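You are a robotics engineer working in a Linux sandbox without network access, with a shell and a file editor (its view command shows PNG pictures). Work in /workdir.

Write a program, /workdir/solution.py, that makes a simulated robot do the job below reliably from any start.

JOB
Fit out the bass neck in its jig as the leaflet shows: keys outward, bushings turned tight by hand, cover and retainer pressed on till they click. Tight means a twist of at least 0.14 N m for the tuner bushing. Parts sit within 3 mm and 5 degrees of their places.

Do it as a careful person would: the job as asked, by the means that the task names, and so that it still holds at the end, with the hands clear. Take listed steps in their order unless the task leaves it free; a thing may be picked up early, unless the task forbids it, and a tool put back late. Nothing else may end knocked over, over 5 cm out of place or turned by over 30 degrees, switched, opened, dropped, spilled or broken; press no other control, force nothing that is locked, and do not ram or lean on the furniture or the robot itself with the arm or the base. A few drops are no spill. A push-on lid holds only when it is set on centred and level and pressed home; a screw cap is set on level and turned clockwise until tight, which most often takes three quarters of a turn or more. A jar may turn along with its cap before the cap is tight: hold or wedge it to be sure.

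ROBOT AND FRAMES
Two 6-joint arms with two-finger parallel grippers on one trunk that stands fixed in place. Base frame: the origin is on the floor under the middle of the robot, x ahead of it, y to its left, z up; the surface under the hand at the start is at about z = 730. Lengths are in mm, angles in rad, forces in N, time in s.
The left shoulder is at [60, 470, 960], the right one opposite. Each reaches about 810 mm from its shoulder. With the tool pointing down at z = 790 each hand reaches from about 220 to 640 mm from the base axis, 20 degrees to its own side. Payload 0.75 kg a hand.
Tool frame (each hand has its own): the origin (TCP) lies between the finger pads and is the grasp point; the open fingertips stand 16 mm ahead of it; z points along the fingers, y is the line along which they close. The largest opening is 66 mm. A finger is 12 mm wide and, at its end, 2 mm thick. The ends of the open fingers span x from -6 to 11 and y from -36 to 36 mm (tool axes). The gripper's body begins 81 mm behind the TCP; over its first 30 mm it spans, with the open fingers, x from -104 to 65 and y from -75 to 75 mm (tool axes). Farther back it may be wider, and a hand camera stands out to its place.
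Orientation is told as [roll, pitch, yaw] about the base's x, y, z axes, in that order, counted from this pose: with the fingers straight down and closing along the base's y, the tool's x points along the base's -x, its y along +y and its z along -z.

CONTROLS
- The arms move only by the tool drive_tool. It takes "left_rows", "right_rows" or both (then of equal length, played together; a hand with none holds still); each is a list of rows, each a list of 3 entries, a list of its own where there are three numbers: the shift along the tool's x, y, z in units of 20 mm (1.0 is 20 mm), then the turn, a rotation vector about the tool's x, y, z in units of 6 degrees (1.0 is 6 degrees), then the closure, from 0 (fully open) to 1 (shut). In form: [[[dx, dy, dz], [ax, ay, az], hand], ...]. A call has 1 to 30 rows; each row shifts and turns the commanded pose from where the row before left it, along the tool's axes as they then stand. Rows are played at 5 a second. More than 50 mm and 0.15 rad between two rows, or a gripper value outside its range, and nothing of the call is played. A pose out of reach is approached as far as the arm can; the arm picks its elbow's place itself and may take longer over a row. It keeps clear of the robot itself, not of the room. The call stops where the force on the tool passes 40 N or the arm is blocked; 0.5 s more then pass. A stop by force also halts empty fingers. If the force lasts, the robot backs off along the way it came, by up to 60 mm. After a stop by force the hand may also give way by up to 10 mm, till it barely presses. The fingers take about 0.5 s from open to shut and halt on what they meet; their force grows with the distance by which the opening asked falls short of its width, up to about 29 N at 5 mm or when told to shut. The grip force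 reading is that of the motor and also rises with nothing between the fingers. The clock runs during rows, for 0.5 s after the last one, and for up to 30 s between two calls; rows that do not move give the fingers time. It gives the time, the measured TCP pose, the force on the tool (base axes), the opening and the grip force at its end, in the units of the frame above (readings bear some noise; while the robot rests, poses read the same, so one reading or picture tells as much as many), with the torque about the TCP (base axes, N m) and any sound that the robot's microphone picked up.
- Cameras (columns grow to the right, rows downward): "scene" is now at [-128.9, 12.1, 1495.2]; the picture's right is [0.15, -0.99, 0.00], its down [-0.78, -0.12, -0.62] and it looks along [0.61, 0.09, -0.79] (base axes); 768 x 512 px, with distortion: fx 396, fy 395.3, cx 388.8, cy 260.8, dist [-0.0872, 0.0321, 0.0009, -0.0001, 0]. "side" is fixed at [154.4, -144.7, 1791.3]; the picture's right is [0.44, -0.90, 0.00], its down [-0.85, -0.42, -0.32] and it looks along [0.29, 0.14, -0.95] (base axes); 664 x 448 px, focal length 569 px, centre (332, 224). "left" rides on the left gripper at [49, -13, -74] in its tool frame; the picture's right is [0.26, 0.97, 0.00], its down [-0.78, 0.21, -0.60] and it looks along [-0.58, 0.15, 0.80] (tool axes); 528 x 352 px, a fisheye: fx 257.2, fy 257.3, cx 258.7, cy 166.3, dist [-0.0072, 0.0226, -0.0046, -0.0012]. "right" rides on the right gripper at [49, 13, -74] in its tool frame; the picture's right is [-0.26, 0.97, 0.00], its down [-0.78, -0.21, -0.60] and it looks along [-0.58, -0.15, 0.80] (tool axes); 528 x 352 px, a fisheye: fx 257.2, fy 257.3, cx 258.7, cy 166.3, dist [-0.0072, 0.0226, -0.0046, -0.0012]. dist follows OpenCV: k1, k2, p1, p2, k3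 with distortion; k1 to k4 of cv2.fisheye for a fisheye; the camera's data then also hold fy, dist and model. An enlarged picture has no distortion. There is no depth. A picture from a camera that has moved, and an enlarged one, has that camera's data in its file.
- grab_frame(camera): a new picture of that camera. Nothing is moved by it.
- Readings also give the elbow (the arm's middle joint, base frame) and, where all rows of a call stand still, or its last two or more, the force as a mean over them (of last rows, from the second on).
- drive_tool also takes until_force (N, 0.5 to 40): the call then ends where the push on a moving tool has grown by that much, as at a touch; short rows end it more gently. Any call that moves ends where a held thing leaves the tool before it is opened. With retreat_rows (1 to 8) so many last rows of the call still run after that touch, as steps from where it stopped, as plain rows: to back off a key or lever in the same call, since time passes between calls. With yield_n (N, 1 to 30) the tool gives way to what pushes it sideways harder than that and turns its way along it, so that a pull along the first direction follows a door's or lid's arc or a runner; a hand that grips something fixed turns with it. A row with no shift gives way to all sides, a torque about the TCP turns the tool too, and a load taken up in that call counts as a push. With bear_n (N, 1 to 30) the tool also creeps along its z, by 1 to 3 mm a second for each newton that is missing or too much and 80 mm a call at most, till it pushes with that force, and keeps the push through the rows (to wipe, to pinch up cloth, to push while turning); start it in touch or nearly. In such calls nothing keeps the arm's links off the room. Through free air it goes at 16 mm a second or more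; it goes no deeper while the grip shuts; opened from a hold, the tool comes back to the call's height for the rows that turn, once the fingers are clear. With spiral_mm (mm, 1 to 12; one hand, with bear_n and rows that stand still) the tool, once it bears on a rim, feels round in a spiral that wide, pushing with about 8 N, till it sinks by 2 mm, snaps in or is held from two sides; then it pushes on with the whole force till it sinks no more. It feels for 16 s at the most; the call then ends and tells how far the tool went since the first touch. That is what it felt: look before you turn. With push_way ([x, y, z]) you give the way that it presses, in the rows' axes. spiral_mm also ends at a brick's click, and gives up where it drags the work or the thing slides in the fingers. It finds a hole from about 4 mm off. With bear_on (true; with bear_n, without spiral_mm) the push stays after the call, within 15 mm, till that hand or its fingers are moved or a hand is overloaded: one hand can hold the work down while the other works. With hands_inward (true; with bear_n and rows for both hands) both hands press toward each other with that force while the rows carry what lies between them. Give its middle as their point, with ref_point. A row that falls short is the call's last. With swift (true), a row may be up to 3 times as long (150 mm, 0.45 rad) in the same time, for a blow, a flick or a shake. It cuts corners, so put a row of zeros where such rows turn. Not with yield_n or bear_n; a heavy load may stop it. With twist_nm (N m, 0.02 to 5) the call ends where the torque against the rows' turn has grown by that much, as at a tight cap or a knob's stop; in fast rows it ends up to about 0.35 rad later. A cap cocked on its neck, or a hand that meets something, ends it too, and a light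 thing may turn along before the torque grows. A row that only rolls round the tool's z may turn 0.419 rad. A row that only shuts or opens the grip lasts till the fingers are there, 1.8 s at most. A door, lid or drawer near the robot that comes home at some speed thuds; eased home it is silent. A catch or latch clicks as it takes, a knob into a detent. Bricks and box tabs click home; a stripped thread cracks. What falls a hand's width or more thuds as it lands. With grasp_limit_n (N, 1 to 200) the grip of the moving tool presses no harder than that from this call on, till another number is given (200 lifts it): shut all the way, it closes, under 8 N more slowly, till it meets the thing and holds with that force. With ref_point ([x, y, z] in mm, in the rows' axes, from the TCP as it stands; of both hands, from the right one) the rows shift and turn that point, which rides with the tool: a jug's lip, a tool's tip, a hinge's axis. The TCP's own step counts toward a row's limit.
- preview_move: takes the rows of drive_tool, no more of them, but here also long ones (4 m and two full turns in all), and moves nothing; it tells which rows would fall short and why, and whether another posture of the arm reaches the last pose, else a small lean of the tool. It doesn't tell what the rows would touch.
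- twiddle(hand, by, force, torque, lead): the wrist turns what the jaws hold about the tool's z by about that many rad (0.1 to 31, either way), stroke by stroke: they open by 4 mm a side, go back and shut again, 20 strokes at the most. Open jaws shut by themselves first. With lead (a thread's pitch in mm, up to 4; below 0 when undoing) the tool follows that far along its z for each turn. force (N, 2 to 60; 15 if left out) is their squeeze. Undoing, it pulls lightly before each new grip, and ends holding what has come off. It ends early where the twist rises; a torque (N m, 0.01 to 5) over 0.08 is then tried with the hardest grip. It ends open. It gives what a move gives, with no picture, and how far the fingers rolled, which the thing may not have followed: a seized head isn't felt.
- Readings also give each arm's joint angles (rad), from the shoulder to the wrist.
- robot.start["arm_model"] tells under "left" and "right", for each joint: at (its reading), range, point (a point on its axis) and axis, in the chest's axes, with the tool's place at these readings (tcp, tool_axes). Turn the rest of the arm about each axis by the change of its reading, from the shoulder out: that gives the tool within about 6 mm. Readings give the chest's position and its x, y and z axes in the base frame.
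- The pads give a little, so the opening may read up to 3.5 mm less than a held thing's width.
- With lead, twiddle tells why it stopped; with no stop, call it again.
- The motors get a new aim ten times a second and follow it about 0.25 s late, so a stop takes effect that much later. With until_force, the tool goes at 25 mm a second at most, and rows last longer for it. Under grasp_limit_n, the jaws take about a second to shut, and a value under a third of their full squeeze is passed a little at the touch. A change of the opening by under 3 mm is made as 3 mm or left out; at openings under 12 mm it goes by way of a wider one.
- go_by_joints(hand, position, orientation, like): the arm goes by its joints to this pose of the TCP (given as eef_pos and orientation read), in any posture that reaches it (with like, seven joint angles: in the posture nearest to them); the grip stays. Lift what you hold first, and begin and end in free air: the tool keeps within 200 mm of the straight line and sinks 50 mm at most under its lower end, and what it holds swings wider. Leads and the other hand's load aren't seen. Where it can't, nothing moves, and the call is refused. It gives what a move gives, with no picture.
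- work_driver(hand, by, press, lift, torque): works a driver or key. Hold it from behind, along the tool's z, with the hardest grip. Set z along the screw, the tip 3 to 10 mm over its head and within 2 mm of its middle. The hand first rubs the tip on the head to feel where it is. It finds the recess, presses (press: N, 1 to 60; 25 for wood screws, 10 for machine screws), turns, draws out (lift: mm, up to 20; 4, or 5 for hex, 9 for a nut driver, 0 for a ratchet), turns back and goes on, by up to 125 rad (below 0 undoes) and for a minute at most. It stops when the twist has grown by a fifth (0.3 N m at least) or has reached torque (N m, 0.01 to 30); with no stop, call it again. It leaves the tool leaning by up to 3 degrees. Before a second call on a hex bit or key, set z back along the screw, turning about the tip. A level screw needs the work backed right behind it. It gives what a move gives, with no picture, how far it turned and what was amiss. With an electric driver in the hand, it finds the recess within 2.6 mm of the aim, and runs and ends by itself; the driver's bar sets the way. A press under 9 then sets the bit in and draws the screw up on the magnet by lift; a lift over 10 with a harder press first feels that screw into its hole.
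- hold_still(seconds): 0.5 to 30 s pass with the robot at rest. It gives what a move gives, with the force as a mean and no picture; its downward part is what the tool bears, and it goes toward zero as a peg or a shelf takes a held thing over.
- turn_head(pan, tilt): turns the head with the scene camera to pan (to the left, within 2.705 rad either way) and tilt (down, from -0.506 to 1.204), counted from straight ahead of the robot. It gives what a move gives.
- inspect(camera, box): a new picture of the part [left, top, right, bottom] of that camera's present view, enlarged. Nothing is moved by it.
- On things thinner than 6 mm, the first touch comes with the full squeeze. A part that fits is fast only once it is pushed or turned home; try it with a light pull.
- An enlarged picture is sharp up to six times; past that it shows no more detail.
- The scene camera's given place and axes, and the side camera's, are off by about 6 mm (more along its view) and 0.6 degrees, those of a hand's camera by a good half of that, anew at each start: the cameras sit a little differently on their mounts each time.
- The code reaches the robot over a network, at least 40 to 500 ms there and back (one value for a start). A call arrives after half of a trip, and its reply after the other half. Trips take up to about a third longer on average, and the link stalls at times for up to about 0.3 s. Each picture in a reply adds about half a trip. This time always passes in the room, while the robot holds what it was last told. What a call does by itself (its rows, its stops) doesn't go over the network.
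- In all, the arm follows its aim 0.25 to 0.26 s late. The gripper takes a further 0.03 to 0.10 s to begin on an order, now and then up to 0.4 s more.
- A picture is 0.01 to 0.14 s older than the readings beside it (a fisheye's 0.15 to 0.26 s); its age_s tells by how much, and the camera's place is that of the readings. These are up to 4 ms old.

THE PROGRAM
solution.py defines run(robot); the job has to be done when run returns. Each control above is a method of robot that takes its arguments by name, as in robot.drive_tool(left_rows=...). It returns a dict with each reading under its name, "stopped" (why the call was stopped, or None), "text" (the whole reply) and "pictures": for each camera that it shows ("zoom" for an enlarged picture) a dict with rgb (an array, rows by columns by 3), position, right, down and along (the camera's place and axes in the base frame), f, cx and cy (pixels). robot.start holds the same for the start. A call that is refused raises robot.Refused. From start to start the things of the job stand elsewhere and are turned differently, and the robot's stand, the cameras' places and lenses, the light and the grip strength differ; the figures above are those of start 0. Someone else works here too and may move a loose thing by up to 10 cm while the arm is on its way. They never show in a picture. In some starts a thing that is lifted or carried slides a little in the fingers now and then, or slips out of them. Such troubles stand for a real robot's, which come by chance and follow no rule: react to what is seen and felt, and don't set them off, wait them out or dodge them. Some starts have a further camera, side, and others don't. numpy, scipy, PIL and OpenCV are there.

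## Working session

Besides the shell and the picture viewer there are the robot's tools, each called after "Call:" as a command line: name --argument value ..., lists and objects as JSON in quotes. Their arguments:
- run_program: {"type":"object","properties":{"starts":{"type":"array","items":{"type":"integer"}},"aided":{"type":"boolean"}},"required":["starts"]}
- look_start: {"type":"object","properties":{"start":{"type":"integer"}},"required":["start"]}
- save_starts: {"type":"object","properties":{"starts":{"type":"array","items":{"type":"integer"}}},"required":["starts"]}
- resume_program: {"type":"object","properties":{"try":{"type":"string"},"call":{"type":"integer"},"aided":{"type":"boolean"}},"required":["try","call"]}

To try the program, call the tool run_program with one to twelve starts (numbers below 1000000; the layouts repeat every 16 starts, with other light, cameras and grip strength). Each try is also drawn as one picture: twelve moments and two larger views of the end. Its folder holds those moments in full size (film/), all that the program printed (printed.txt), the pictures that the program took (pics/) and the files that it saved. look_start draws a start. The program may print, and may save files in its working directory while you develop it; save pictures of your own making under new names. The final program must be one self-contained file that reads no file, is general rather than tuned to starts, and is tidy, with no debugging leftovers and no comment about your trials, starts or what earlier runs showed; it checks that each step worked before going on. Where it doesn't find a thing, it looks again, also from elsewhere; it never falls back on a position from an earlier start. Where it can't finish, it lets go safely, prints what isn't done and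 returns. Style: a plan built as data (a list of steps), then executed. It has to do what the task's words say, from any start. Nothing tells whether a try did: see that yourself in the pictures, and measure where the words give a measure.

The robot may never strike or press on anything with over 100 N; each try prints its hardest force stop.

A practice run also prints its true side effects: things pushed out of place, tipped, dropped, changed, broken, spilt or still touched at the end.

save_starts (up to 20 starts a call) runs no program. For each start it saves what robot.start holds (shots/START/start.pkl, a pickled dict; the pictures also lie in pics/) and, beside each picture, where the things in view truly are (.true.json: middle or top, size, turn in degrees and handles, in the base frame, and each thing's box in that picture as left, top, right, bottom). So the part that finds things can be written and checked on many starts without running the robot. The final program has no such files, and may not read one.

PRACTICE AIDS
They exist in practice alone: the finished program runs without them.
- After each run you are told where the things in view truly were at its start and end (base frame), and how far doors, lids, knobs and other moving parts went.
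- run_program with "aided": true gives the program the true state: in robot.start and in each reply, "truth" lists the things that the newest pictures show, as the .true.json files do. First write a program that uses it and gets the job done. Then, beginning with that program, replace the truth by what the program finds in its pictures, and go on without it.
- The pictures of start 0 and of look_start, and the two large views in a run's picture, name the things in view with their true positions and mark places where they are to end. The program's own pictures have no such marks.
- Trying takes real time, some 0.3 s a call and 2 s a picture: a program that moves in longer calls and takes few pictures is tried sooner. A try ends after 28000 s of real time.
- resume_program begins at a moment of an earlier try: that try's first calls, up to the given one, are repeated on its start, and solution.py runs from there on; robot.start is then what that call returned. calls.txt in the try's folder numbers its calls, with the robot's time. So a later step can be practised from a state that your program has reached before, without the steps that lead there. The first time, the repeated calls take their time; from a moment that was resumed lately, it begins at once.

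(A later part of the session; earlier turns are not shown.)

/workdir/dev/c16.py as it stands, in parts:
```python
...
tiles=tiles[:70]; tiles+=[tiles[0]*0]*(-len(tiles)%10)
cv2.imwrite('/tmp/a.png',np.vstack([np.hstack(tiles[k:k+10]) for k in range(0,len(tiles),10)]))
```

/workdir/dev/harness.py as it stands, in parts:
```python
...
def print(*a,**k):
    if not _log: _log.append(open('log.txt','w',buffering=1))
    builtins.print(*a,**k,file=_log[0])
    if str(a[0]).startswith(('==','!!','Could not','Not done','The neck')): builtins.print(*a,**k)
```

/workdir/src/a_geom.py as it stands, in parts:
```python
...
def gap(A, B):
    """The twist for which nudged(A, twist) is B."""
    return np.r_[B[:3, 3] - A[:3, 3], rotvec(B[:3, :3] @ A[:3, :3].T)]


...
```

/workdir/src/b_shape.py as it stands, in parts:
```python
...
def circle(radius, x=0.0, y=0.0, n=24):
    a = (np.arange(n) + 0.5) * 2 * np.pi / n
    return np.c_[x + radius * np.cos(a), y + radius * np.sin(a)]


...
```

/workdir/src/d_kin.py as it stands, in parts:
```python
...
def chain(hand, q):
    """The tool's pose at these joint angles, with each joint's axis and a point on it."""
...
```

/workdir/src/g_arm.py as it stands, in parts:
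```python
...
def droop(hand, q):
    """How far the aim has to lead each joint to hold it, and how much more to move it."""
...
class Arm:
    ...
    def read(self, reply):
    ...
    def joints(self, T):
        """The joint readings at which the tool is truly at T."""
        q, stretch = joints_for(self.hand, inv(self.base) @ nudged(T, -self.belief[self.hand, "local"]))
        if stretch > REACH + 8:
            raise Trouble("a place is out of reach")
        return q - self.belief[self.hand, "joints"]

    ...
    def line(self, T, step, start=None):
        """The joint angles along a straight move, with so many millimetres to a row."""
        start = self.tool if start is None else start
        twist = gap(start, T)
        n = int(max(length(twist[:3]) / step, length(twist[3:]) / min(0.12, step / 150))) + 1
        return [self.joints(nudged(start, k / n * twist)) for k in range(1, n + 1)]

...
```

Call:
run_program --starts '[7,8,11,12]' --aided true

```text
start 7: the program ran to its end; ended at 202 s after 100 calls; force stops 0; side effects: none; picture: runs/048_start7/film.png
truly, at the start (base frame, mm): bass neck middle [394.0, 46.0, 753.0], turned -90.0 degrees; bass tuner middle [634.0, 376.0, 766.0], turned 178.0 degrees; tuner washer middle [466.0, 275.0, 749.0], turned -90.0 degrees; bass tuner middle [640.0, 278.0, 766.0], turned -90.0 degrees; tuner washer middle [466.0, 219.0, 749.0], turned -90.0 degrees; bass tuner middle [640.0, 216.0, 766.0], turned -90.0 degrees; tuner washer middle [466.0, 163.0, 749.0], turned -90.0 degrees; bass tuner middle [740.0, 193.0, 766.0], turned -58.0 degrees; tuner washer middle [466.0, 107.0, 749.0], turned -90.0 degrees; bass tuner middle [640.0, 92.0, 766.0], turned -90.0 degrees;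 tuner washer middle [466.0, 51.0, 749.0], turned -90.0 degrees; bone nut middle [595.0, -348.0, 744.0], turned -35.0 degrees; tuner bushing middle [438.0, -354.0, 748.0], turned -122.0 degrees; tuner bushing middle [472.0, -453.0, 738.0], turned 162.0 degrees; tuner bushing middle [552.0, -366.0, 748.0], turned -104.0 degrees; tuner bushing middle [579.0, -496.0, 738.0], turned -15.0 degrees
truly, at the end (base frame, mm): bass neck middle [394.0, 46.0, 753.0], turned -90.0 degrees; bass tuner middle [634.0, 376.0, 766.0], turned 178.0 degrees; tuner washer middle [466.0, 275.0, 749.0], turned -90.0 degrees; bass tuner middle [640.0, 278.0, 766.0], turned -90.0 degrees; tuner washer middle [466.0, 219.0, 749.0], turned -90.0 degrees; bass tuner middle [640.0, 216.0, 766.0], turned -90.0 degrees; tuner washer middle [466.0, 163.0, 749.0], turned -90.0 degrees; bass tuner middle [740.0, 192.0, 766.0], turned -58.0 degrees; tuner washer middle [466.0, 107.0, 749.0], turned -90.0 degrees; bass tuner middle [640.0, 92.0, 766.0], turned -90.0 degrees; tuner washer middle [466.0, 51.0, 749.0], turned -90.0 degrees; bone nut middle [595.0, -348.0, 744.0], turned -35.0 degrees; tuner bushing middle [438.0, -354.0, 748.0], turned -122.0 degrees; tuner bushing middle [472.0, -453.0, 738.0], turned 162.0 degrees; tuner bushing middle [552.0, -366.0, 748.0], turned -104.0 degrees; tuner bushing middle [579.0, -496.0, 738.0], turned -15.0 degrees
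Could not set tuner 1 in its pocket, key outward: the fingers do not get round the tuner.
!!   at call 92
Could not set tuner 1 in its pocket, key outward: no way is seen to carry the tuner.
!!   at call 94
Could not set tuner 1 in its pocket, key outward: no way is seen to carry the tuner.
!!   at call 96
!! gave up at step 2 call 98
== done 0:62 1:62 t 201.7 cpu 81
!! over AttributeError("'Fitter' object has no attribute '_spanner'")

start 8: the program ran to its end; ended at 2148 s after 880 calls; force stops 0; side effects: none; picture: runs/048_start8/film.png
truly, at the start (base frame, mm): bass neck middle [344.0, 195.0, 753.0], turned -90.0 degrees; bass tuner middle [642.0, 551.0, 764.0], turned -123.0 degrees; tuner washer middle [416.0, 425.0, 749.0], turned -90.0 degrees; bass tuner middle [590.0, 428.0, 766.0], turned -90.0 degrees; tuner washer middle [416.0, 369.0, 749.0], turned -90.0 degrees; bass tuner middle [647.0, 375.0, 766.0], turned 88.0 degrees; tuner washer middle [416.0, 313.0, 749.0], turned -90.0 degrees; bass tuner middle [590.0, 304.0, 766.0], turned -90.0 degrees; tuner washer middle [416.0, 257.0, 749.0], turned -90.0 degrees; bass tuner middle [677.0, 234.0, 766.0], turned -79.0 degrees; tuner washer middle [416.0, 201.0, 749.0], turned -90.0 degrees; bone nut middle [354.0, -303.0, 734.0], turned 92.0 degrees; tuner bushing middle [404.0, -165.0, 748.0], turned -136.0 degrees; tuner bushing middle [418.0, -329.0, 738.0], turned 15.0 degrees; tuner bushing middle [478.0, -189.0, 748.0], turned 52.0 degrees; tuner bushing middle [514.0, -265.0, 748.0], turned 176.0 degrees
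truly, at the end (base frame, mm): bass neck middle [492.0, 198.0, 781.0], turned -89.0 degrees; bass tuner middle [451.0, -85.0, 779.0], turned 88.0 degrees; tuner washer middle [472.0, -93.0, 784.0], turned 162.0 degrees; bass tuner middle [540.0, -113.0, 779.0], turned -91.0 degrees; tuner washer middle [518.0, -106.0, 784.0], turned 119.0 degrees; bass tuner middle [450.0, -33.0, 779.0], turned 88.0 degrees; tuner washer middle [518.0, -54.0, 784.0], turned 164.0 degrees; bass tuner middle [539.0, -61.0, 779.0], turned -90.0 degrees; tuner washer middle [516.0, -2.0, 784.0], turned 162.0 degrees; bass tuner middle [539.0, -8.0, 779.0], turned -88.0 degrees; tuner washer middle [532.0, -46.0, 731.0], turned -165.0 degrees; bone nut middle [354.0, -303.0, 734.0], turned 92.0 degrees; tuner bushing middle [472.0, -93.0, 783.0], turned 144.0 degrees; tuner bushing middle [418.0, -329.0, 738.0], turned 15.0 degrees; tuner bushing middle [472.0, -41.0, 782.0], turned 174.0 degrees; tuner bushing middle [519.0, -106.0, 783.0], turned 149.0 degrees
Could not turn bushing 2 tight: the fingers do not get round a bushing.
!!   at call 510
Could not turn bushing 3 tight: the fingers do not get round a bushing.
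!!   at call 614
Could not turn bushing 3 tight: the fingers do not get round a bushing.
!!   at call 623
Could not turn bushing 4 tight: the fingers do not get round a bushing.
!!   at call 757
Could not turn bushing 4 tight: the fingers do not get round a bushing.
!!   at call 820
Could not turn bushing 4 tight: a bushing is not down on its washer.
!!   at call 875
!! gave up at step 16 call 877
== done 13:457 14:545 15:661 t 2148.1 cpu 392
!! over IndexError('list index out of range')

start 11: the program ran to its end; ended at 659 s after 318 calls; force stops 0; side effects: none; picture: runs/048_start11/film.png
truly, at the start (base frame, mm): bass neck middle [294.0, 145.0, 753.0], turned -90.0 degrees; bass tuner middle [557.0, 470.0, 766.0], turned -3.0 degrees; tuner washer middle [366.0, 375.0, 749.0], turned -90.0 degrees; bass tuner middle [540.0, 378.0, 766.0], turned -90.0 degrees; tuner washer middle [366.0, 319.0, 749.0], turned -90.0 degrees; bass tuner middle [635.0, 376.0, 766.0], turned -38.0 degrees; tuner washer middle [366.0, 263.0, 749.0], turned -90.0 degrees; bass tuner middle [540.0, 254.0, 766.0], turned -90.0 degrees; tuner washer middle [366.0, 207.0, 749.0], turned -90.0 degrees; bass tuner middle [628.0, 269.0, 766.0], turned -66.0 degrees; tuner washer middle [366.0, 151.0, 749.0], turned -90.0 degrees; bone nut middle [236.0, -287.0, 744.0], turned -123.0 degrees; tuner bushing middle [335.0, -232.0, 748.0], turned 17.0 degrees; tuner bushing middle [403.0, -303.0, 748.0], turned -90.0 degrees; tuner bushing middle [447.0, -247.0, 748.0], turned -90.0 degrees; tuner bushing middle [500.0, -297.0, 748.0], turned -36.0 degrees
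truly, at the end (base frame, mm): bass neck middle [355.0, 144.0, 764.0], turned -89.0 degrees; bass tuner middle [391.0, -139.0, 776.0], turned 90.0 degrees; tuner washer middle [362.0, 375.0, 750.0], turned -89.0 degrees; bass tuner middle [391.0, -87.0, 776.0], turned 90.0 degrees; tuner washer middle [367.0, 319.0, 749.0], turned -90.0 degrees; bass tuner middle [485.0, -114.0, 778.0], turned -90.0 degrees; tuner washer middle [366.0, 263.0, 749.0], turned -90.0 degrees; bass tuner middle [485.0, -61.0, 778.0], turned -90.0 degrees; tuner washer middle [366.0, 207.0, 749.0], turned -90.0 degrees; bass tuner middle [485.0, -166.0, 778.0], turned -90.0 degrees; tuner washer middle [366.0, 151.0, 749.0], turned -90.0 degrees; bone nut middle [236.0, -287.0, 744.0], turned -123.0 degrees; tuner bushing middle [335.0, -232.0, 748.0], turned 17.0 degrees; tuner bushing middle [403.0, -303.0, 748.0], turned -90.0 degrees; tuner bushing middle [447.0, -247.0, 748.0], turned -90.0 degrees; tuner bushing middle [500.0, -297.0, 748.0], turned -36.0 degrees
Could not lay the neck over the posts: stopped in row 10 (left hand): the held thing left the tool; the commanded pose is now the measured one.
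!!   at call 257
Could not lay the neck over the posts: the neck is not seen lying flat.
!!   at call 292
Could not lay the neck over the posts: the neck is not seen lying flat.
!!   at call 318
!! gave up at step 7 call 318
== done 4:150 5:192 6:237 t 650.9 cpu 284
!! over AttributeError("'Fitter' object has no attribute '_spanner'")

start 12: the program ran to its end; ended at 2187 s after 898 calls; force stops 0; side effects: none; picture: runs/048_start12/film.png
truly, at the start (base frame, mm): bass neck middle [444.0, 45.0, 753.0], turned -90.0 degrees; bass tuner middle [739.0, 383.0, 766.0], turned -2.0 degrees; tuner washer middle [516.0, 275.0, 749.0], turned -90.0 degrees; bass tuner middle [778.0, 257.0, 766.0], turned -18.0 degrees; tuner washer middle [516.0, 219.0, 749.0], turned -90.0 degrees; bass tuner middle [688.0, 261.0, 766.0], turned 157.0 degrees; tuner washer middle [516.0, 163.0, 749.0], turned -90.0 degrees; bass tuner middle [690.0, 154.0, 766.0], turned -90.0 degrees; tuner washer middle [516.0, 107.0, 749.0], turned -90.0 degrees; bass tuner middle [690.0, 92.0, 766.0], turned -90.0 degrees; tuner washer middle [516.0, 51.0, 749.0], turned -90.0 degrees; bone nut middle [421.0, -376.0, 744.0], turned 90.0 degrees; tuner bushing middle [475.0, -333.0, 748.0], turned 141.0 degrees; tuner bushing middle [581.0, -410.0, 748.0], turned -86.0 degrees; tuner bushing middle [597.0, -347.0, 748.0], turned -90.0 degrees; tuner bushing middle [641.0, -403.0, 748.0], turned -90.0 degrees
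truly, at the end (base frame, mm): bass neck middle [591.0, 45.0, 780.0], turned -90.0 degrees; bass tuner middle [548.0, -237.0, 778.0], turned 88.0 degrees; tuner washer middle [617.0, -153.0, 783.0], turned -178.0 degrees; bass tuner middle [637.0, -162.0, 778.0], turned -90.0 degrees; tuner washer middle [616.0, -259.0, 783.0], turned -58.0 degrees; bass tuner middle [548.0, -185.0, 778.0], turned 87.0 degrees; tuner washer middle [616.0, -208.0, 783.0], turned -140.0 degrees; bass tuner middle [637.0, -214.0, 778.0], turned -90.0 degrees; tuner washer middle [569.0, -193.0, 783.0], turned -152.0 degrees; bass tuner middle [638.0, -266.0, 778.0], turned -91.0 degrees; tuner washer middle [570.0, -245.0, 783.0], turned -70.0 degrees; bone nut middle [421.0, -376.0, 744.0], turned 90.0 degrees; tuner bushing middle [569.0, -193.0, 782.0], turned 30.0 degrees; tuner bushing middle [616.0, -258.0, 782.0], turned -157.0 degrees; tuner bushing middle [597.0, -347.0, 748.0], turned -90.0 degrees; tuner bushing middle [641.0, -403.0, 748.0], turned -90.0 degrees
Could not turn bushing 2 tight: the fingers do not get round a bushing.
!!   at call 633
Could not turn bushing 3 tight: the fingers do not get round a bushing.
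!!   at call 770
Could not turn bushing 3 tight: stopped in row 4 (right hand): the held thing left the tool; the commanded pose is now the measured one.
!!   at call 833
Could not turn bushing 3 tight: the fingers do not get round a bushing.
!!   at call 893
!! gave up at step 15 call 895
== done 12:526 13:582 14:696 t 2187.4 cpu 411
!! over IndexError('list index out of range')
```

```bash
cd /workdir; grep -h -E "spanner" runs/048_start8/log.txt runs/048_start12/log.txt; dev/lg 048_start8 478 512 | cut -c1-110
```

```text
  spanner right tilt 15 from 100 to -20 stretch [527, 501, 531]
  spanner right tilt 20 from 100 to -20 stretch [549, 509, 546]
  spanner right tilt 20 from 100 to -20 stretch [549, 509, 546]
  spanner right tilt 25 from 110 to -10 stretch [556, 503, 546]
  spanner right tilt 25 from 110 to -10 stretch [556, 503, 546]
  spanner right tilt 25 from 110 to -10 stretch [556, 503, 546]
  spanner right tilt 25 from 70 to 10 stretch [538, 526, 542]
  spanner right tilt 25 from 70 to 10 stretch [538, 526, 542]
  spanner right tilt 25 from 70 to 10 stretch [536, 525, 540]
  spanner right tilt 15 from 80 to -40 stretch [531, 506, 537]
  spanner right tilt 20 from 90 to -30 stretch [550, 511, 547]
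  spanner right tilt 20 from 90 to -30 stretch [550, 511, 547]
  spanner right tilt 25 from 80 to -40 stretch [554, 507, 557]
  spanner right tilt 25 from 80 to -40 stretch [554, 508, 557]
  spanner right tilt 25 from 80 to -40 stretch [554, 507, 557]
[478] push [-0.25 -0.38 -3.25] F [-3.5 -3.6 -1.9] w 17.9 Mz -0.02
[479] move [0.3 0.14 -0.44] F [-2.7 -2.9 3.5]
[480] grip 27 -> 26.9 0.0
[481] move [0.23 0.18 -2.28] F [-2.2 -1.1 -1.9]
spanner right tilt 20 from 100 to -20 stretch [549, 509, 546]
[482] look r kit:0.96/209 neck:0.78/585 tuner:0.70/421 bushing:0.72/721 d[-0.21 -0.14 3.95 | -0.1 0.1 -0.2]
[484] settle 1x [0.11 -0.37 -0.52]
[485] push [0.49 -0.09 1.3] F [-3.5 -2.8 2.8] w 33.9 Mz 0.03
[486] grip 24 -> 24.0 0.0
[487] push [0.76 1.36 0.69] F [4.02 3.75 2.1] w 24.0 Mz -0.00
[488] grip 34 -> 33.9 0.0
[489] move [0.52 0. -2.21] F [1. 1.5 -0.8]
[490] look r kit:0.96/201 neck:0.80/569 tuner:0.73/365 bushing:0.72/622 d[-0.14 -0.27 -1.11 | -0.0 -0.0 0.6]
[493] settle 2x [0.8 0.04 -0.09]
[494] push [-0.24 -0.29 -0.14] F [0.1 -0.9 0.] w 18.2 Mz 0.06
[495] push [-1.23 0.39 -0.06] F [0.8 0.8 -0.2] w 34.2 Mz -0.01
[496] push [0.49 -0.83 0.49] F [-4.1 -4.2 -0.2] w 17.9 Mz 0.01
[497] push [0.14 1.03 0.83] F [-3.8 -2.9 -0.9] w 33.9 Mz 0.03
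[498] push [0.84 -0.65 -0.63] F [2.8 1.8 0.5] w 17.9 Mz -0.03
[499] push [-0.23 0.02 1.26] F [-5.9 -3.7 -1.9] w 33.9 Mz -0.01
[500] push [1.22 -0.54 -0.1] F [0.5 0.8 -0.1] w 18.2 Mz 0.01
[501] push [-0.49 -0.57 -0.47] F [4.7 3.1 -0.4] w 34.2 Mz 0.01
[502] push [0.43 -0.53 -0.23] F [0.6 0. 0.1] w 18.2 Mz 0.03
[503] push [0.98 -0.38 0.47] F [-3.9 -2.5 0.1] w 34.2 Mz -0.03
[504] push [1.61 -0.93 0.61] F [-2. -4. -0.3] w 17.9 Mz 0.02
[505] push [0.05 0.82 3.12] F [-5.7 -2.6 -1.3] w 33.9 Mz -0.00
[506] settle 1x [0.76 -0.47 0.56]
[507] push [0.94 -1.09 -0.38] F [-1.4 -3.5 0.2] w 18.2 Mz 0.02
[508] push [0.27 -0.48 0.17] F [-5.5 -3.5 -1.6] w 34.2 Mz -0.01
[509] push [1.44 -0.8 -0.35] F [-2.4 -3.2 1.6] w 18.2 Mz -0.00
[510] push [-0.17 -0.27 -1.64] F [-4.9 -2.3 -0.5] w 34.2 Mz 0.00
[510] settle 0x [-0.17 -0.27 -1.64]
[510] settle 0x [-0.17 -0.27 -1.64]
[510] settle 0x [-0.17 -0.27 -1.64]
[510] settle 0x [-0.17 -0.27 -1.64]
[510] settle 0x [-0.17 -0.27 -1.64]
Could not turn bushing 2 tight: the fingers do not get round a bushing.
!! at call 510
[511] grip 40 -> 40.0 0.0
spanner right tilt 20 from 100 to -20 stretch [549, 509, 546]
```

```bash
cd /workdir; dev/lg 048_start12 785 835 | cut -c1-110
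```

```text
[787] settle 3x [-0.62 0.79 -1.82]
[788] settle 1x [0.56 0.76 0.18]
[789] push [0.12 0.29 -0.43] F [7.1 4.4 -2.] w 18.1 Mz 0.03
[790] push [0.26 0.94 1.08] F [-3.4 -0.8 -0.3] w 34.1 Mz -0.03
[791] push [0.13 0.11 -0.06] F [-4.1 -2.5 -1.7] w 17.9 Mz -0.01
[792] push [-0.81 0.53 1.18] F [-6.8 -1.4 -0.9] w 34.1 Mz 0.08
[793] push [0.36 0.33 -0.3] F [-4.1 -4.3 -1.3] w 17.9 Mz 0.01
[794] push [1.14 0.98 1.19] F [-6.1 -2.4 -0.8] w 34.1 Mz -0.01
[795] push [1.05 -0.11 -0.72] F [2.8 2.5 6.2] w 17.9 Mz -0.07 STOP
[796] push [-0.94 1.01 3.35] F [-6.6 -2.3 -6.3] w 18.1 Mz 0.17
[797] push [0.65 0.84 4.1] F [-2. -0.3 -6.] w 18.2 Mz 0.23
[798] push [1.37 1.17 4.3] F [-6.6 -3.2 -5.7] w 18.2 Mz 0.16
[799] push [-0.04 2.02 2.33] F [-4.6 -2.9 -6.5] w 18.3 Mz 0.22
[800] push [1.87 1.79 6.22] F [-7.8 -5. -5.3] w 18.6 Mz 0.30
[801] push [1.78 2.66 6.38] F [-6.2 -4.6 -6.] w 19.0 Mz 0.26
[802] push [1.34 2.39 3.53] F [0.7 1.5 -5.8] w 8.3 Mz 0.08
[803] push [5.52 0.87 17.17] F [-7. -1.3 -0.5] w 34.3 Mz -0.03
[806] settle 3x [3.44 0.56 4.9]
[808] settle 2x [0.77 0.32 1.28]
[809] push [0.43 0.41 0.03] F [4.6 1.2 0.3] w 20.2 Mz 0.18
[810] push [0.12 -0.63 -0.06] F [2.7 0.4 -0.4] w 20.4 Mz 0.13
[811] push [0.04 -0.44 0.07] F [5.9 0.4 -0.4] w 20.5 Mz 0.16
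[812] push [-0.23 -0.69 -0.02] F [1. 0.5 -0.1] w 20.7 Mz 0.01
[813] push [-0.2 -0.76 -0.21] F [4. 0.2 1.2] w 20.5 Mz -0.09
[814] push [-0.23 -0.19 5.21] F [-0.9 -1.5 0.3] w 8.3 Mz -0.08
[815] push [-0.16 -0.08 -0.12] F [2. 0.7 -0.9] w 8.1 Mz -0.02
[816] push [-0.49 -0. -0.36] F [0.6 0. -2.2] w 8.2 Mz -0.00
[817] push [-0.72 -0.14 0.31] F [3.2 2.1 -2.5] w 8.3 Mz -0.05
[818] push [-0.51 0.07 -0.07] F [-1. 0.2 -3.9] w 8.2 Mz -0.05
[819] push [-0.32 0.11 -0.29] F [0.8 0.5 -2.7] w 8.2 Mz -0.07
[820] push [-0.41 0.05 -0.14] F [4.3 1.6 -0.4] w 8.2 Mz -0.05
[821] push [-0.58 0.19 0.27] F [2.8 1.1 -3.4] w 8.2 Mz -0.05
[822] push [-0.43 0.35 -0.18] F [2.2 1.8 -2.3] w 8.2 Mz -0.01
[823] push [-0.33 -0.02 -0.06] F [4.9 2.5 0.3] w 8.1 Mz -0.03
[824] push [-0.32 0.09 -0.09] F [6.3 1.3 -0.2] w 8.2 Mz -0.02
[825] push [-0.44 0.38 0.23] F [5.8 3.3 -1.5] w 8.1 Mz 0.05
[826] push [-1.06 0.22 0.27] F [1.3 -0.4 -2.3] w 8.1 Mz -0.04
[827] push [-0.46 0.15 0.05] F [2.7 0.7 -4.] w 8.1 Mz -0.10
[828] push [-0.41 0.02 0.31] F [1.9 0. -3.] w 8.2 Mz 0.01
[829] push [-0.2 -0.12 0.05] F [0.5 -0.4 -3.2] w 8.1 Mz 0.00
[830] push [-1.31 -0.02 1.48] F [-4.2 -2.5 -3.8] w 7.9 Mz 0.09
[831] push [-0.55 -0.08 -0.11] F [3.1 0.2 -2.2] w 8.1 Mz 0.09
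[832] push [-0.2 -0.38 -0.49] F [2.4 -0.3 -3.4] w 7.9 Mz 0.09
Could not turn bushing 3 tight: stopped in row 4 (right hand): the held thing left the tool; the commanded pos
!! at call 833
[834] grip 12 -> 12.0 0.1
spanner right tilt 25 from 80 to -40 stretch [554, 507, 557]
```

```bash
cd /workdir; cat > dev/jl.py <<'EOF'
exec(open('/workdir/dev/lib.py').read())
def jl(run):
    out=[]
    with open(glob.glob(f'/workdir/runs/{run}/joints.pkl')[0],'rb') as f:
        while True:
            try: out.append(pickle.load(f))
            except EOFError: return out
EOF
cat > /tmp/t.py <<'EOF'
exec(open('/workdir/dev/jl.py').read())
np.set_printoptions(precision=0,suppress=True,linewidth=220)
for r in jl('048_start12'):
    if 783<=r['call']<=810:
        p=np.vstack([r['q0'],r['path']]); sag,fr=droop(r['hand'],r['q'])
        print(r['call'],r['by'][:6],'trim',r['trim']*1e3,'last step',(p[-1]-p[-2])*1e3,'err',(r['q']-p[-1])*1e3,'aim-q-sag',(r['aim']-r['q']-sag)*1e3)
print(sag*1e3,fr*1e3)
EOF
python /tmp/t.py
```

```text
783 swing trim [ -1.  -1.  13.   4. -10.  -8.] last step [  9.  43. -86.  -6.  99. 122.] err [ -2.  -2.   0.   9.   0. -11.] aim-q-sag [  1.   2.  13.  -5. -10.   3.]
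784 tighte trim [ -1.  -1.  13.   4. -10.  -8.] last step [ -10.   42.  -83.    9.   98. -125.] err [ 0. -3. -1. -0. -1.  6.] aim-q-sag [ -1.   3.  14.   4. -10. -13.]
785 settle trim [ -1.   1.  14.   4. -10. -10.] last step [  3.   9. -10.  -0.  -1.   3.] err [-2. -2.  7. -0. -6. -1.] aim-q-sag [ 1.  2.  7.  4. -4. -9.]
786 settle trim [-0.  2.  9.  4. -6. -9.] last step [  3.   9. -10.  -0.  -1.   3.] err [-2.  2.  3.  1. -2. -2.] aim-q-sag [ 2.  0.  7.  2. -4. -7.]
787 settle trim [ 1.  1.  8.  3. -5. -8.] last step [  3.   9. -10.  -0.  -1.   3.] err [ 1.  5. -3.  0.  3. -1.] aim-q-sag [-1. -4. 11.  3. -8. -7.]
788 settle trim [ 0. -0.  9.  3. -6. -8.] last step [  3.   9. -10.  -0.  -1.   3.] err [ 1.  3. -7. -1.  3.  1.] aim-q-sag [-1. -3. 16.  4. -9. -9.]
789 swing trim [-0. -2. 13.  4. -8. -9.] last step [  9.  44. -87.  -6. 100. 122.] err [ -1.  -0.   1.   5.  -4. -11.] aim-q-sag [ 1. -2. 12. -1. -4.  3.]
790 tighte trim [-0. -2. 13.  4. -8. -9.] last step [ -10.   42.  -83.    9.   98. -125.] err [ 2. -2. -1. -0. -1.  7.] aim-q-sag [ -2.  -0.  14.   4.  -7. -16.]
791 swing trim [ -1.  -1.  13.   4.  -7. -11.] last step [  9.  44. -86.  -6.  99. 121.] err [ -1.   2.  -6.   6.   4. -15.] aim-q-sag [  0.  -4.  19.  -2. -12.   4.]
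792 tighte trim [ -1.  -1.  13.   4.  -7. -11.] last step [ -10.   42.  -83.    9.   98. -125.] err [ 1. -6.  8.  2. -4. -4.] aim-q-sag [-2.  4.  5.  1. -3. -8.]
793 swing trim [ -1.   1.  10.   3.  -6. -10.] last step [  9.  44. -88.  -5. 100. 121.] err [ -1.   4.  -9.   5.   6. -13.] aim-q-sag [ -1.  -3.  19.  -2. -12.   3.]
794 tighte trim [ -1.   1.  10.   3.  -6. -10.] last step [ -10.   42.  -83.    9.   98. -125.] err [  1.   4. -12.  -2.   8.   3.] aim-q-sag [ -2.  -3.  22.   5. -13. -13.]
795 swing trim [ -2.  -1.  13.   3.  -9. -11.] last step [  9.  44. -86.  -6. 100. 122.] err [ -40. -108.  215.   64. -279. -464.] aim-q-sag [ -1.  21.  33.   4. -22.   5.]
796 swing trim [ -2.  -1.  13.   3.  -9. -11.] last step [  7.  13. -25. -19.  39.  79.] err [ -1.  -6.  -4.  16.  11. -44.] aim-q-sag [ -1.   5.  17. -13. -19.  33.]
797 swing trim [ -2.  -1.  13.   3.  -9. -11.] last step [  9.  21. -41. -21.  58. 107.] err [ -1.  -5.  -5.   7.   6. -43.] aim-q-sag [ -1.   5.  18.  -4. -14.  32.]
798 swing trim [ -2.  -1.  13.   3.  -9. -11.] last step [  8.  24. -47. -16.  64. 105.] err [ -1.   0. -18.  11.  16. -46.] aim-q-sag [ -1.  -1.  31.  -8. -24.  35.]
799 swing trim [ -2.  -1.  13.   3.  -9. -11.] last step [  6.  24. -48. -11.  64.  97.] err [  2.  -1.  -8.   7.   7. -42.] aim-q-sag [ -3.   0.  21.  -4. -16.  31.]
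800 swing trim [ -2.  -1.  13.   3.  -9. -11.] last step [  4.  28. -56.  -6.  69.  95.] err [  0.  -2. -17.   6.  12. -51.] aim-q-sag [ -2.   2.  30.  -2. -21.  40.]
801 swing trim [ -2.  -1.  13.   3.  -9. -11.] last step [  3.  30. -60.  -3.  73.  95.] err [  2.   0. -23.   5.  15. -44.] aim-q-sag [ -3.  -1.  36.  -1. -24.  33.]
802 swing trim [ -2.  -1.  13.   3.  -9. -11.] last step [  0.  19. -38.  -1.  51.  70.] err [  2.   4. -20.   5.  11. -31.] aim-q-sag [ -3.  -4.  33.  -1. -20.  19.]
803 tighte trim [ -2.  -1.  13.   3.  -9. -11.] last step [ -10.   42.  -83.    9.   98. -125.] err [ -1. -19. -21.  -3.  16.  -4.] aim-q-sag [ -1.  18.  34.   6. -25.  -7.]
804 settle trim [ -1.   3.  16.   5. -12. -10.] last step [  3.   9. -10.  -0.  -1.   3.] err [ -1.  -9. -27.   1.  16.  -5.] aim-q-sag [  0.  12.  43.   3. -28.  -5.]
805 settle trim [ -0.   8.  22.   4. -18.  -7.] last step [  3.   9. -10.  -0.  -1.   3.] err [ -1.  -6. -14.  -2.   9.  -3.] aim-q-sag [  0.  14.  37.   6. -27.  -4.]
806 settle trim [ -0.  10.  25.   4. -21.  -5.] last step [  3.   9. -10.  -0.  -1.   3.] err [-0. -4. -9. -0. -2. -0.] aim-q-sag [  0.  14.  34.   5. -19.  -5.]
807 settle trim [ -0.  11.  27.   4. -20.  -5.] last step [  3.   9. -10.  -0.  -1.   3.] err [  1.  -2. -15.  -1.   6.  -1.] aim-q-sag [ -1.  13.  42.   6. -26.  -4.]
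808 settle trim [ -0.  12.  33.   5. -23.  -5.] last step [  3.   9. -10.  -0.  -1.   3.] err [ 0. -2. -0.  1. -2. -3.] aim-q-sag [ -1.  14.  33.   4. -21.  -2.]
809 swing trim [ -1.  13.  32.   5. -22.  -3.] last step [  6. -25.  50.  -3. -54.  63.] err [  1.  -2.   4.  -1.  -8. -17.] aim-q-sag [ -2.  14.  29.   6. -14.  14.]
810 swing trim [ -1.  13.  32.   5. -22.  -3.] last step [  7. -25.  49.  -9. -60.  81.] err [  0.  -1.   1.  -6.  -1. -10.] aim-q-sag [ -1.  13.  32.  11. -21.   6.]
[  0. -28.  -6.   2.  -1.   0.] [ 2. 22.  4.  2.  2.  2.]
```

```bash
cd /workdir; cat dev/plot.py | head -30; cat > /tmp/t.py <<'EOF'
exec(open('/workdir/dev/jl.py').read())
W,H=1560,240; img=np.full((4*H,W,3),255,np.uint8)
for i,(run,hand) in enumerate((('048_start12','right'),('048_start8','right'),('048_start12','left'),('048_start8','left'))):
    o=i*H+H//2
    for v in (-20,-10,0,10,20): cv2.line(img,(0,o-v*5),(W,o-v*5),(200,200,200) if v else (0,0,0))
    for c in range(0,901,100): cv2.putText(img,str(c),(int(c*1.7),o+115),0,.4,(0,0,0))
    cv2.putText(img,run+' '+hand,(5,o-100),0,.5,(0,0,0))
    for r in jl(run):
        if r['hand']!=hand: continue
        x=int(r['call']*1.7)
        if r['stop']: cv2.line(img,(x,o-100),(x,o+100),(255,150,255)); continue
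        if np.any(r['wrench']) and r['by']!='swing' or r['held']=='neck': continue
        sag,fr=droop(hand,r['q']); d=gap(chain(hand,r['q'])[0],chain(hand,r['aim']-sag)[0])
        for v,c in zip(d[:3],((0,0,255),(0,160,0),(255,0,0))): cv2.circle(img,(x,int(o-v*5)),1 if r['by']=='swing' else 2,c,-1)
cv2.imwrite('/tmp/a.png',img)
EOF
python /tmp/t.py
```

```text
import numpy as np, cv2
COL=[(0,0,255),(0,160,0),(255,0,0),(0,160,220),(200,0,200),(160,160,0),(0,0,0)]
def panel(series,title='',w=420,h=280,pts=True,lines=True):
    im=np.full((h,w,3),255,np.uint8)
    X=np.concatenate([np.asarray(s[0],float) for s in series]);Y=np.concatenate([np.asarray(s[1],float) for s in series])
    x0,x1,y0,y1=np.nanmin(X),np.nanmax(X),np.nanmin(Y),np.nanmax(Y)
    if x1==x0:x1+=1
    if y1==y0:y1+=1
    f=lambda x,y:(int(45+(x-x0)/(x1-x0)*(w-55)),int(h-20-(y-y0)/(y1-y0)*(h-40)))
    def ticks(a,b):
        s=10**np.floor(np.log10((b-a)/4)); s*=[k for k in(1,2,5,10) if (b-a)/(s*k)<9][0]
        return np.arange(np.ceil(a/s)*s,b+1e-9,s)
    for t in ticks(x0,x1): cv2.line(im,f(t,y0),f(t,y1),(225,)*3); cv2.putText(im,f'{t:.4g}',(f(t,y0)[0]-10,h-5),0,.35,(0,0,0))
    for t in ticks(y0,y1): cv2.line(im,f(x0,t),f(x1,t),(225,)*3); cv2.putText(im,f'{round(t,6):.4g}',(2,f(x0,t)[1]+3),0,.35,(0,0,0))
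    for k,s in enumerate(series):
        P=np.array([f(x,y) for x,y in zip(s[0],s[1]) if np.isfinite(x+y)])
        if lines: cv2.polylines(im,[P],False,COL[k%7],1,cv2.LINE_AA)
        if pts:
            for p in P: cv2.circle(im,tuple(map(int,p)),2,COL[k%7],-1)
    cv2.putText(im,title,(50,13),0,.45,(0,0,0))
    return im
def grid(ims,n,path=None):
    h=max(i.shape[0] for i in ims);w=max(i.shape[1] for i in ims)
    W=np.full((h*((len(ims)+n-1)//n),w*n,3),255,np.uint8)
    for k,i in enumerate(ims): W[k//n*h:k//n*h+i.shape[0],k%n*w:k%n*w+i.shape[1]]=i
    if path: cv2.imwrite(path,W)
    return W
```

View /tmp/a.png

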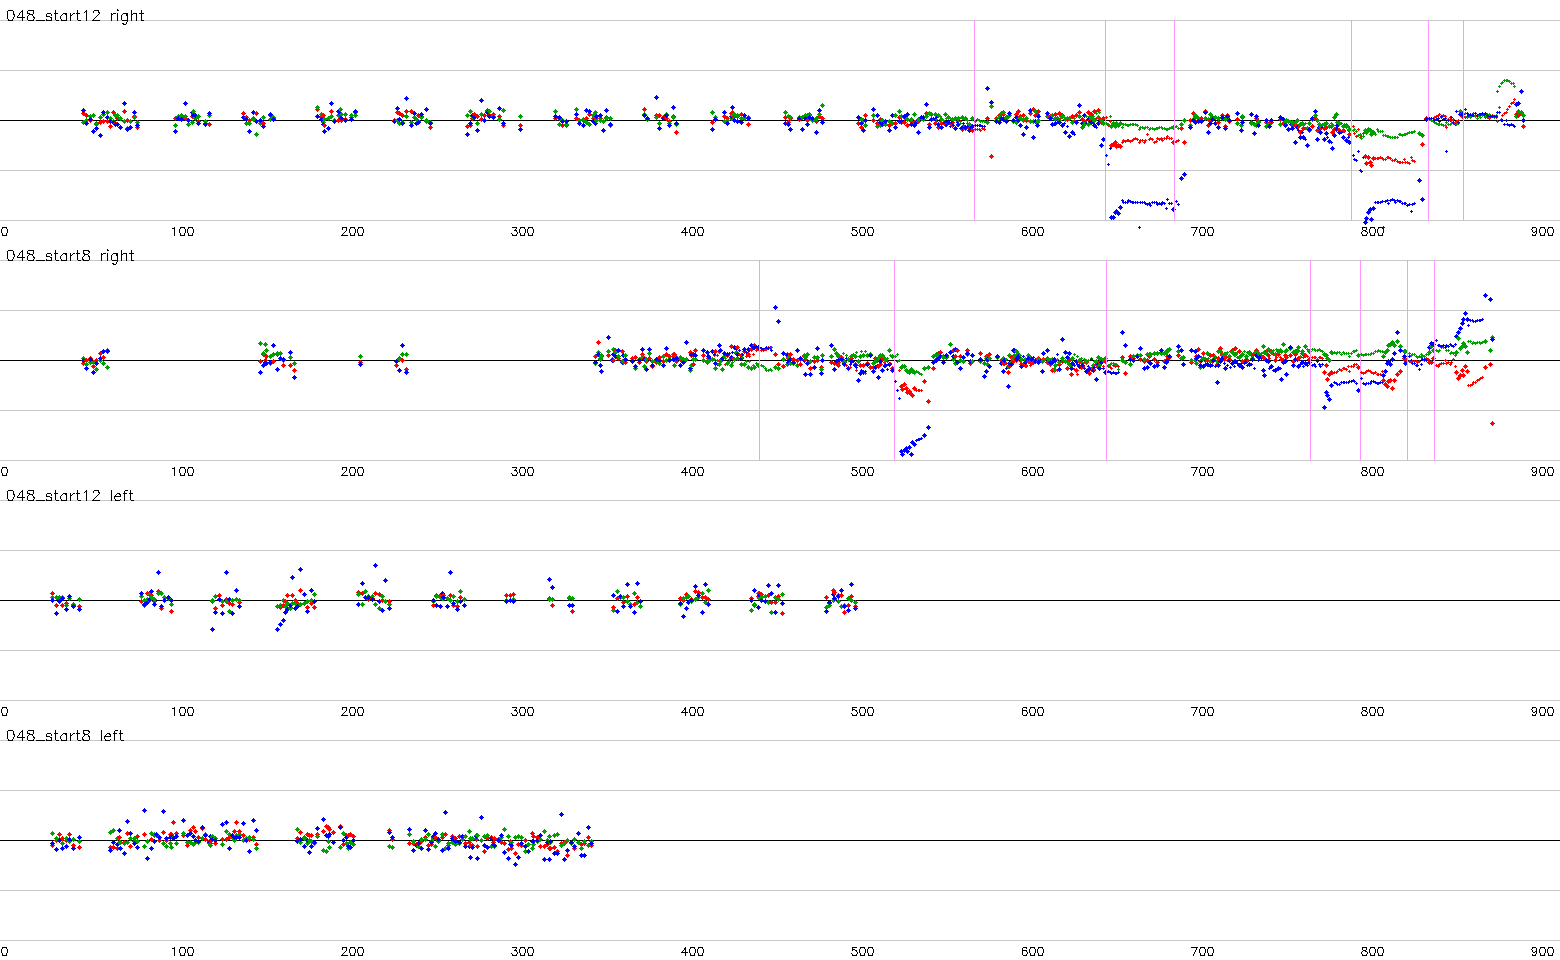

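```bash
cd /workdir; grep -E "plan bushing|look r.*tuner.*bushing|####" runs/048_start8/log.txt | awk '/step 13/{f=1} f' | cut -c1-150 | grep -v "bushing:0.[0-9]*/[0-9]*$" | tail -32; dev/lg 048_start8 768 875 | grep -v settle | cut -c1-75 | sed 's/push //' | awk 'NR<=200' | paste - - | cut -c1-150
```

```text
#### step 13 turn bushing 1 tight call 383 t 910.7
[385] t=916.1 plan bushing right final=True from [  59. -361.    0.] to [ 122. -290.   34.] tilt 10 10 st [429, 531] w=18.9 d=2.0 cpu 0.4
  [405] look r kit:0.94/655 neck:0.76/632 tuner:0.65/368 bushing:0.71/696 d[0.02 -0.12 4.93 | 0.2 0.3 -1.1]
  [415] look r kit:0.91/687 neck:0.75/863 tuner:0.76/621 bushing:0.77/610 d[0.08 -0.24 -1.89 | -0.2 0.1 -2.3]
  [457] look r kit:0.94/653 neck:0.76/702 tuner:0.62/389 bushing:0.67/541 d[-0.15 -0.64 -5.73 | 0.1 0.1 26.9]
#### step 14 turn bushing 2 tight call 457 t 1119.4
[460] t=1124.0 plan bushing right final=True from [ 170. -460.    0.] to [ 169. -304.   34.] tilt 16 15 st [452, 542] w=18.9 d=2.0 cpu 0.4
  [482] look r kit:0.96/209 neck:0.78/585 tuner:0.70/421 bushing:0.72/721 d[-0.21 -0.14 3.95 | -0.1 0.1 -0.2]
  [490] look r kit:0.96/201 neck:0.80/569 tuner:0.73/365 bushing:0.72/622 d[-0.14 -0.27 -1.11 | -0.0 -0.0 0.6]
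  [513] look r kit:0.89/794 neck:0.75/1157 tuner:0.75/613 d[0.11 -0.68 -0.42 | -0.1 -0.0 -0.2] bushing:0.74/581 d[0.13 -0.26 -4.70 | -0.1 -0.1 -19.5]
  [545] look r kit:0.96/316 neck:0.76/819 tuner:0.57/550 bushing:0.73/508 d[0.27 -0.20 -5.42 | -0.0 0.0 -13.0]
#### step 15 turn bushing 3 tight call 545 t 1358.5
[548] t=1364.3 plan bushing right final=True from [ 134. -385.    0.] to [ 122. -238.   34.] tilt 15 15 st [455, 541] w=18.9 d=2.0 cpu 0.5
  [570] look r kit:0.92/370 neck:0.90/774 tuner:0.72/459 bushing:0.77/674 d[0.12 -0.10 4.32 | 0.0 0.3 -0.9]
  [578] look r kit:0.90/336 neck:0.86/917 tuner:0.48/263! bushing:0.75/672 d[0.12 0.16 5.26 | -0.2 0.1 -0.6]
  [588] look r kit:0.91/346 neck:0.93/839 tuner:0.59/438 bushing:0.72/606 d[-0.10 -0.02 -1.09 | -0.0 0.2 5.4]
  [617] look r kit:0.81/173 neck:0.92/923 tuner:0.65/485 bushing:0.73/595 d[-0.21 -0.32 -4.60 | 0.1 0.0 0.4]
  [626] look r kit:0.82/175 neck:0.92/964 tuner:0.64/487 bushing:0.72/593 d[-0.17 -0.30 -4.87 | 0.1 0.1 0.8]
  [661] look r kit:0.80/346 neck:0.88/854 tuner:0.55/466 bushing:0.68/532 d[0.45 -0.83 -5.21 | -0.1 0.2 3.9]
#### step 16 turn bushing 4 tight call 661 t 1684.7
[664] t=1690.4 plan bushing right final=True from [ 198. -381.    1.] to [ 168. -251.   34.] tilt 21 20 st [491, 547] w=18.9 d=2.0 cpu 0.2
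  [684] look r neck:0.83/335 tuner:0.72/444 bushing:0.73/712 d[0.50 -0.69 5.38 | -0.2 -0.2 0.0]
  [694] look r neck:0.79/337 tuner:0.69/394 bushing:0.69/702 d[0.57 -0.73 5.63 | -0.3 -0.5 2.1]
  [702] look r neck:0.89/361 tuner:0.73/409 bushing:0.77/607 d[0.31 -0.56 -0.55 | -0.1 0.1 1.3]
  [760] look r neck:0.95/568 tuner:0.75/493 bushing:0.71/580 d[0.58 -0.37 -3.87 | -0.1 0.1 20.3]
  [823] look r neck:0.94/548 tuner:0.76/487 bushing:0.77/536 d[0.41 -0.31 -4.26 | -0.2 0.0 -9.5]
  [875] look r neck:0.06/305! tuner:0.55/397 bushing:0.72/552 d[0.36 -0.17 -3.00 | -0.1 -0.0 -20.4]
[768] [-0.07 -1.21 -0.05] F [-2.8 -1.3 -1.6] w 34.2 Mz 0.03	[769] [0.13 -0.28 0.16] F [-4.8 -5.5 -0.6] w 17.9 Mz 0.06
[770] [0.63 0.14 -0.22] F [-5.5 -3. -0.9] w 33.9 Mz 0.04	[771] [0.8 -0.84 0.14] F [1.6 2.1 2.] w 18.2 Mz -0.14 STOP
[772] [0.01 -0.33 0.29] F [2.1 3.4 -5.8] w 18.2 Mz 0.12	[773] [0.04 -0.26 -0.] F [-3.3 -2.7 -4.5] w 18.2 Mz 0.21
[774] [-0.08 -0.18 0.32] F [-4.9 -5. 0.1] w 18.2 Mz 0.19	[775] [0.27 -0.1 -0.56] F [-4.6 -4.8 -0.2] w 18.2 Mz 0.18
[776] [-0.19 -0.33 -0.] F [0.4 0.4 -0.1] w 18.2 Mz 0.26	[777] [-0.13 -0.04 0.36] F [-3.9 -4.2 0.1] w 18.2 Mz 0.29
[778] [0.02 0.07 -0.14] F [-1.1 -0.4 -0.6] w 18.2 Mz 0.29	[779] [3.02 0.69 8.55] F [-5. -3.6 -0.5] w 34.6 Mz -0.03
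[784] [0.53 0.09 0.15] F [1.6 1.3 -0.4] w 18.6 Mz 0.23	[785] [0.27 0.02 -0.34] F [-0.8 -1. -0.4] w 18.6 Mz 0.17
[786] [0.3 0.18 -0.18] F [-0.7 -1.3 0.5] w 18.6 Mz 0.23	[787] [0.09 0.15 0.24] F [-0.5 -1.6 -0.2] w 18.6 Mz 0.13
[788] [-0.43 0.11 0.25] F [-1.7 -2.7 1.] w 19.2 Mz 0.43	[789] [-0.17 0.63 -0.02] F [0.2 -0.9 4.] w 19.5 Mz 0.36
[790] [-0.71 0.5 0.06] F [2. 1.4 0.4] w 20.2 Mz 0.24	[791] [-0.68 0.71 0.02] F [1.8 -1.8 -0.3] w 20.5 Mz 0.17
[792] [-0.54 0.82 -0.03] F [-3.6 -5. 0.9] w 20.8 Mz 0.23	[793] [-1.15 0.93 0.18] F [-8. -8.5 -0.5] w 20.8 Mz 0.22
[794] [-0.09 1.51 -0.11] F [-3.8 -5.9 -0.3] w 20.8 Mz 0.13	[795] [-1.12 0.98 0.03] F [3. 1.4 0.1] w 20.8 Mz 0.00
[796] [-1.23 0.71 -0.2] F [2.8 3.8 -0.7] w 20.5 Mz -0.24	[797] [-1.43 0.57 0.04] F [1.1 2.4 0.8] w 19.8 Mz -0.24
[798] [-1.53 0.42 0.42] F [-3.8 -4.1 0.] w 19.2 Mz -0.24	[799] [-0.71 0.41 1.03] F [-2.9 -2.3 -1.5] w 34.2 Mz 0.06
[800] [0.34 -1.91 1.21] F [-5.4 -3.9 -0.5] w 18.2 Mz 0.00 STOP	[801] [0.66 0.38 -1.29] F [-1.9 -2.1 5.5] w 18.2 Mz 0.47
[802] [0.65 0.72 -0.28] F [-4.6 -4.7 4.8] w 18.9 Mz 0.24	[803] [0.4 0.57 -0.06] F [-4.2 -2.8 3.5] w 19.5 Mz 0.29
[804] [0.17 0.71 -0.04] F [-5.9 -4.7 4.2] w 19.8 Mz 0.26	[805] [-0.03 0.83 -0.03] F [-6.2 -6.5 -0.2] w 20.5 Mz 0.25
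[806] [0.17 0.89 0.01] F [1.4 1.9 0.1] w 20.8 Mz 0.23	[807] [0.3 0.83 -0.29] F [-1.6 1.2 1.7] w 20.8 Mz 0.18
[808] [0.56 0.86 -0.23] F [-7.1 -5.4 5.2] w 20.8 Mz 0.01	[809] [0.38 0.62 -0.03] F [-4.6 -4. 3.7] w 20.5 Mz 0.01
[810] [0.74 0.58 0.17] F [-6.6 -5.5 2.3] w 19.5 Mz -0.10	[811] [0.88 0.3 0.11] F [-8.7 -9.2 1.9] w 18.9 Mz -0.05
[812] [0.91 0.6 -0.02] F [-10.5 -11. 1.] w 18.2 Mz 0.00	[813] [0.34 0.59 -0.05] F [-10.8 -10.1 1.] w 18.2 Mz 0.02
[814] [2.05 0.63 -2.31] F [3.8 3.7 2.3] w 34.2 Mz -0.02	Could not turn bushing 4 tight: the fingers do not get round a bushing.
!! at call 820	[821] grip 40 -> 40.3 0.1
spanner right tilt 25 from 70 to 10 stretch [536, 525, 540]	[823] look r neck:0.94/548 tuner:0.76/487 bushing:0.77/536 d[0.41 -0.31 -4.
[828] [0.57 -2.7 0.74] F [-5.5 -5.3 0.1] w 17.9 Mz -0.00 STOP	[829] [0.34 0.05 -0.8] F [-2.8 -2. 1.5] w 18.2 Mz 0.34
[830] [0.58 0.38 -0.07] F [0.3 0. 2.] w 18.9 Mz 0.21	[831] [0.4 0.11 0.65] F [-4.2 -4.4 2.] w 19.2 Mz 0.17
[832] [0.34 0.14 0.57] F [-3.1 -2.9 2.2] w 19.8 Mz 0.21	[833] [0.26 0.57 0.87] F [-0.9 -2.7 3.6] w 20.2 Mz 0.19
[834] [0.53 0.71 0.92] F [-6.2 -5.9 3.4] w 20.2 Mz 0.14	[835] [0.35 0.41 1.64] F [-2.2 -1. 6.9] w 8.3 Mz 0.02
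[836] [-0.46 0.19 0.7] F [-4.1 -3.7 -3.4] w 8.3 Mz -0.05	[837] [-0.04 0.27 -0.29] F [-1. -1.8 0.4] w 8.3 Mz 0.04
[838] [0.11 0.44 -0.32] F [-5.2 -4.7 -0.6] w 8.3 Mz 0.03	[839] [-0.38 0.22 0.03] F [5. 4.7 1.6] w 8.3 Mz -0.02
[840] [-0.32 0.09 0.22] F [-2.8 -0.9 -0.6] w 8.3 Mz -0.04	[841] [0.51 -0.27 -2.48] F [-3.7 -3.1 -0.2] w 34.2 Mz -0.05
[844] [0.78 -2.08 1.02] F [-6.6 -4.4 0.5] w 18.2 Mz -0.13 STOP	[845] [0.93 0.32 -1.17] F [-7.5 -6.6 2.2] w 18.2 Mz 0.27
[846] [0.99 0.56 -0.12] F [-7.1 -7.3 7.9] w 18.6 Mz 0.24	[847] [0.61 0.38 -0.07] F [-7.1 -7.5 5.5] w 18.6 Mz 0.21
[848] [0.49 -0.1 0.09] F [-6.3 -6.9 4.8] w 18.9 Mz 0.28	[849] [0.3 -0.08 0.08] F [-8.3 -8.2 4.2] w 18.9 Mz 0.26
[850] [-0.31 0.05 0.4] F [-7.9 -7. 0.5] w 19.5 Mz 0.20	[851] [0.25 0.69 0.02] F [-7. -6. -0.1] w 19.8 Mz 0.24
[852] [0.07 0.61 0.19] F [-8.6 -6.4 -0.5] w 20.2 Mz 0.27	[853] [0.39 1.25 -0.29] F [-7. -5.8 3.1] w 20.5 Mz 0.20
[854] [0.04 1.27 -0.08] F [-4.1 -3.7 5.] w 20.5 Mz 0.21	[855] [-0.5 1.38 0.09] F [-10.9 -10.6 1.] w 20.8 Mz 0.16
[856] [0.78 1.81 -0.28] F [-6.6 -4.8 7.3] w 20.8 Mz 0.06	[857] [2.4 0.6 -2.13] F [-3.4 -2.8 -0.1] w 33.9 Mz 0.01
[864] [2.8 -1.2 0.67] F [1.7 0.3 -0.4] w 20.8 Mz 0.09	[865] [2.68 -1.12 -0.15] F [3. 1.4 0.3] w 20.5 Mz 0.03
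[866] [2.42 -0.81 -0.24] F [-0.3 -1.1 -0.8] w 20.2 Mz 0.00	[867] [2.09 -0.94 -0.05] F [1.2 -0.4 0.2] w 19.8 Mz -0.02
[868] [2.08 -0.83 0.04] F [0.7 -0.4 -0.4] w 19.2 Mz -0.05	[869] [1.57 -0.94 -0.16] F [1.1 0.4 -0.9] w 18.6 Mz -0.08
[870] [1.43 -0.85 -0.1] F [-1.8 -0.9 -0.1] w 18.2 Mz -0.02	[871] [1.24 -0.66 0.04] F [-2. -4.2 0.1] w 17.9 Mz 0.32
[872] [0.9 -0.68 -0.27] F [4. 3.2 4.8] w 18.2 Mz 0.50	[873] grip 34 -> 34.2 0.1
[874] move [-0.59 -1.82 -5.65] F [-3.7 -3.7 -2.3]	[875] look r neck:0.06/305! tuner:0.55/397 bushing:0.72/552 d[0.36 -0.17 -3
Could not turn bushing 4 tight: a bushing is not down on its washer.	!! at call 875
```

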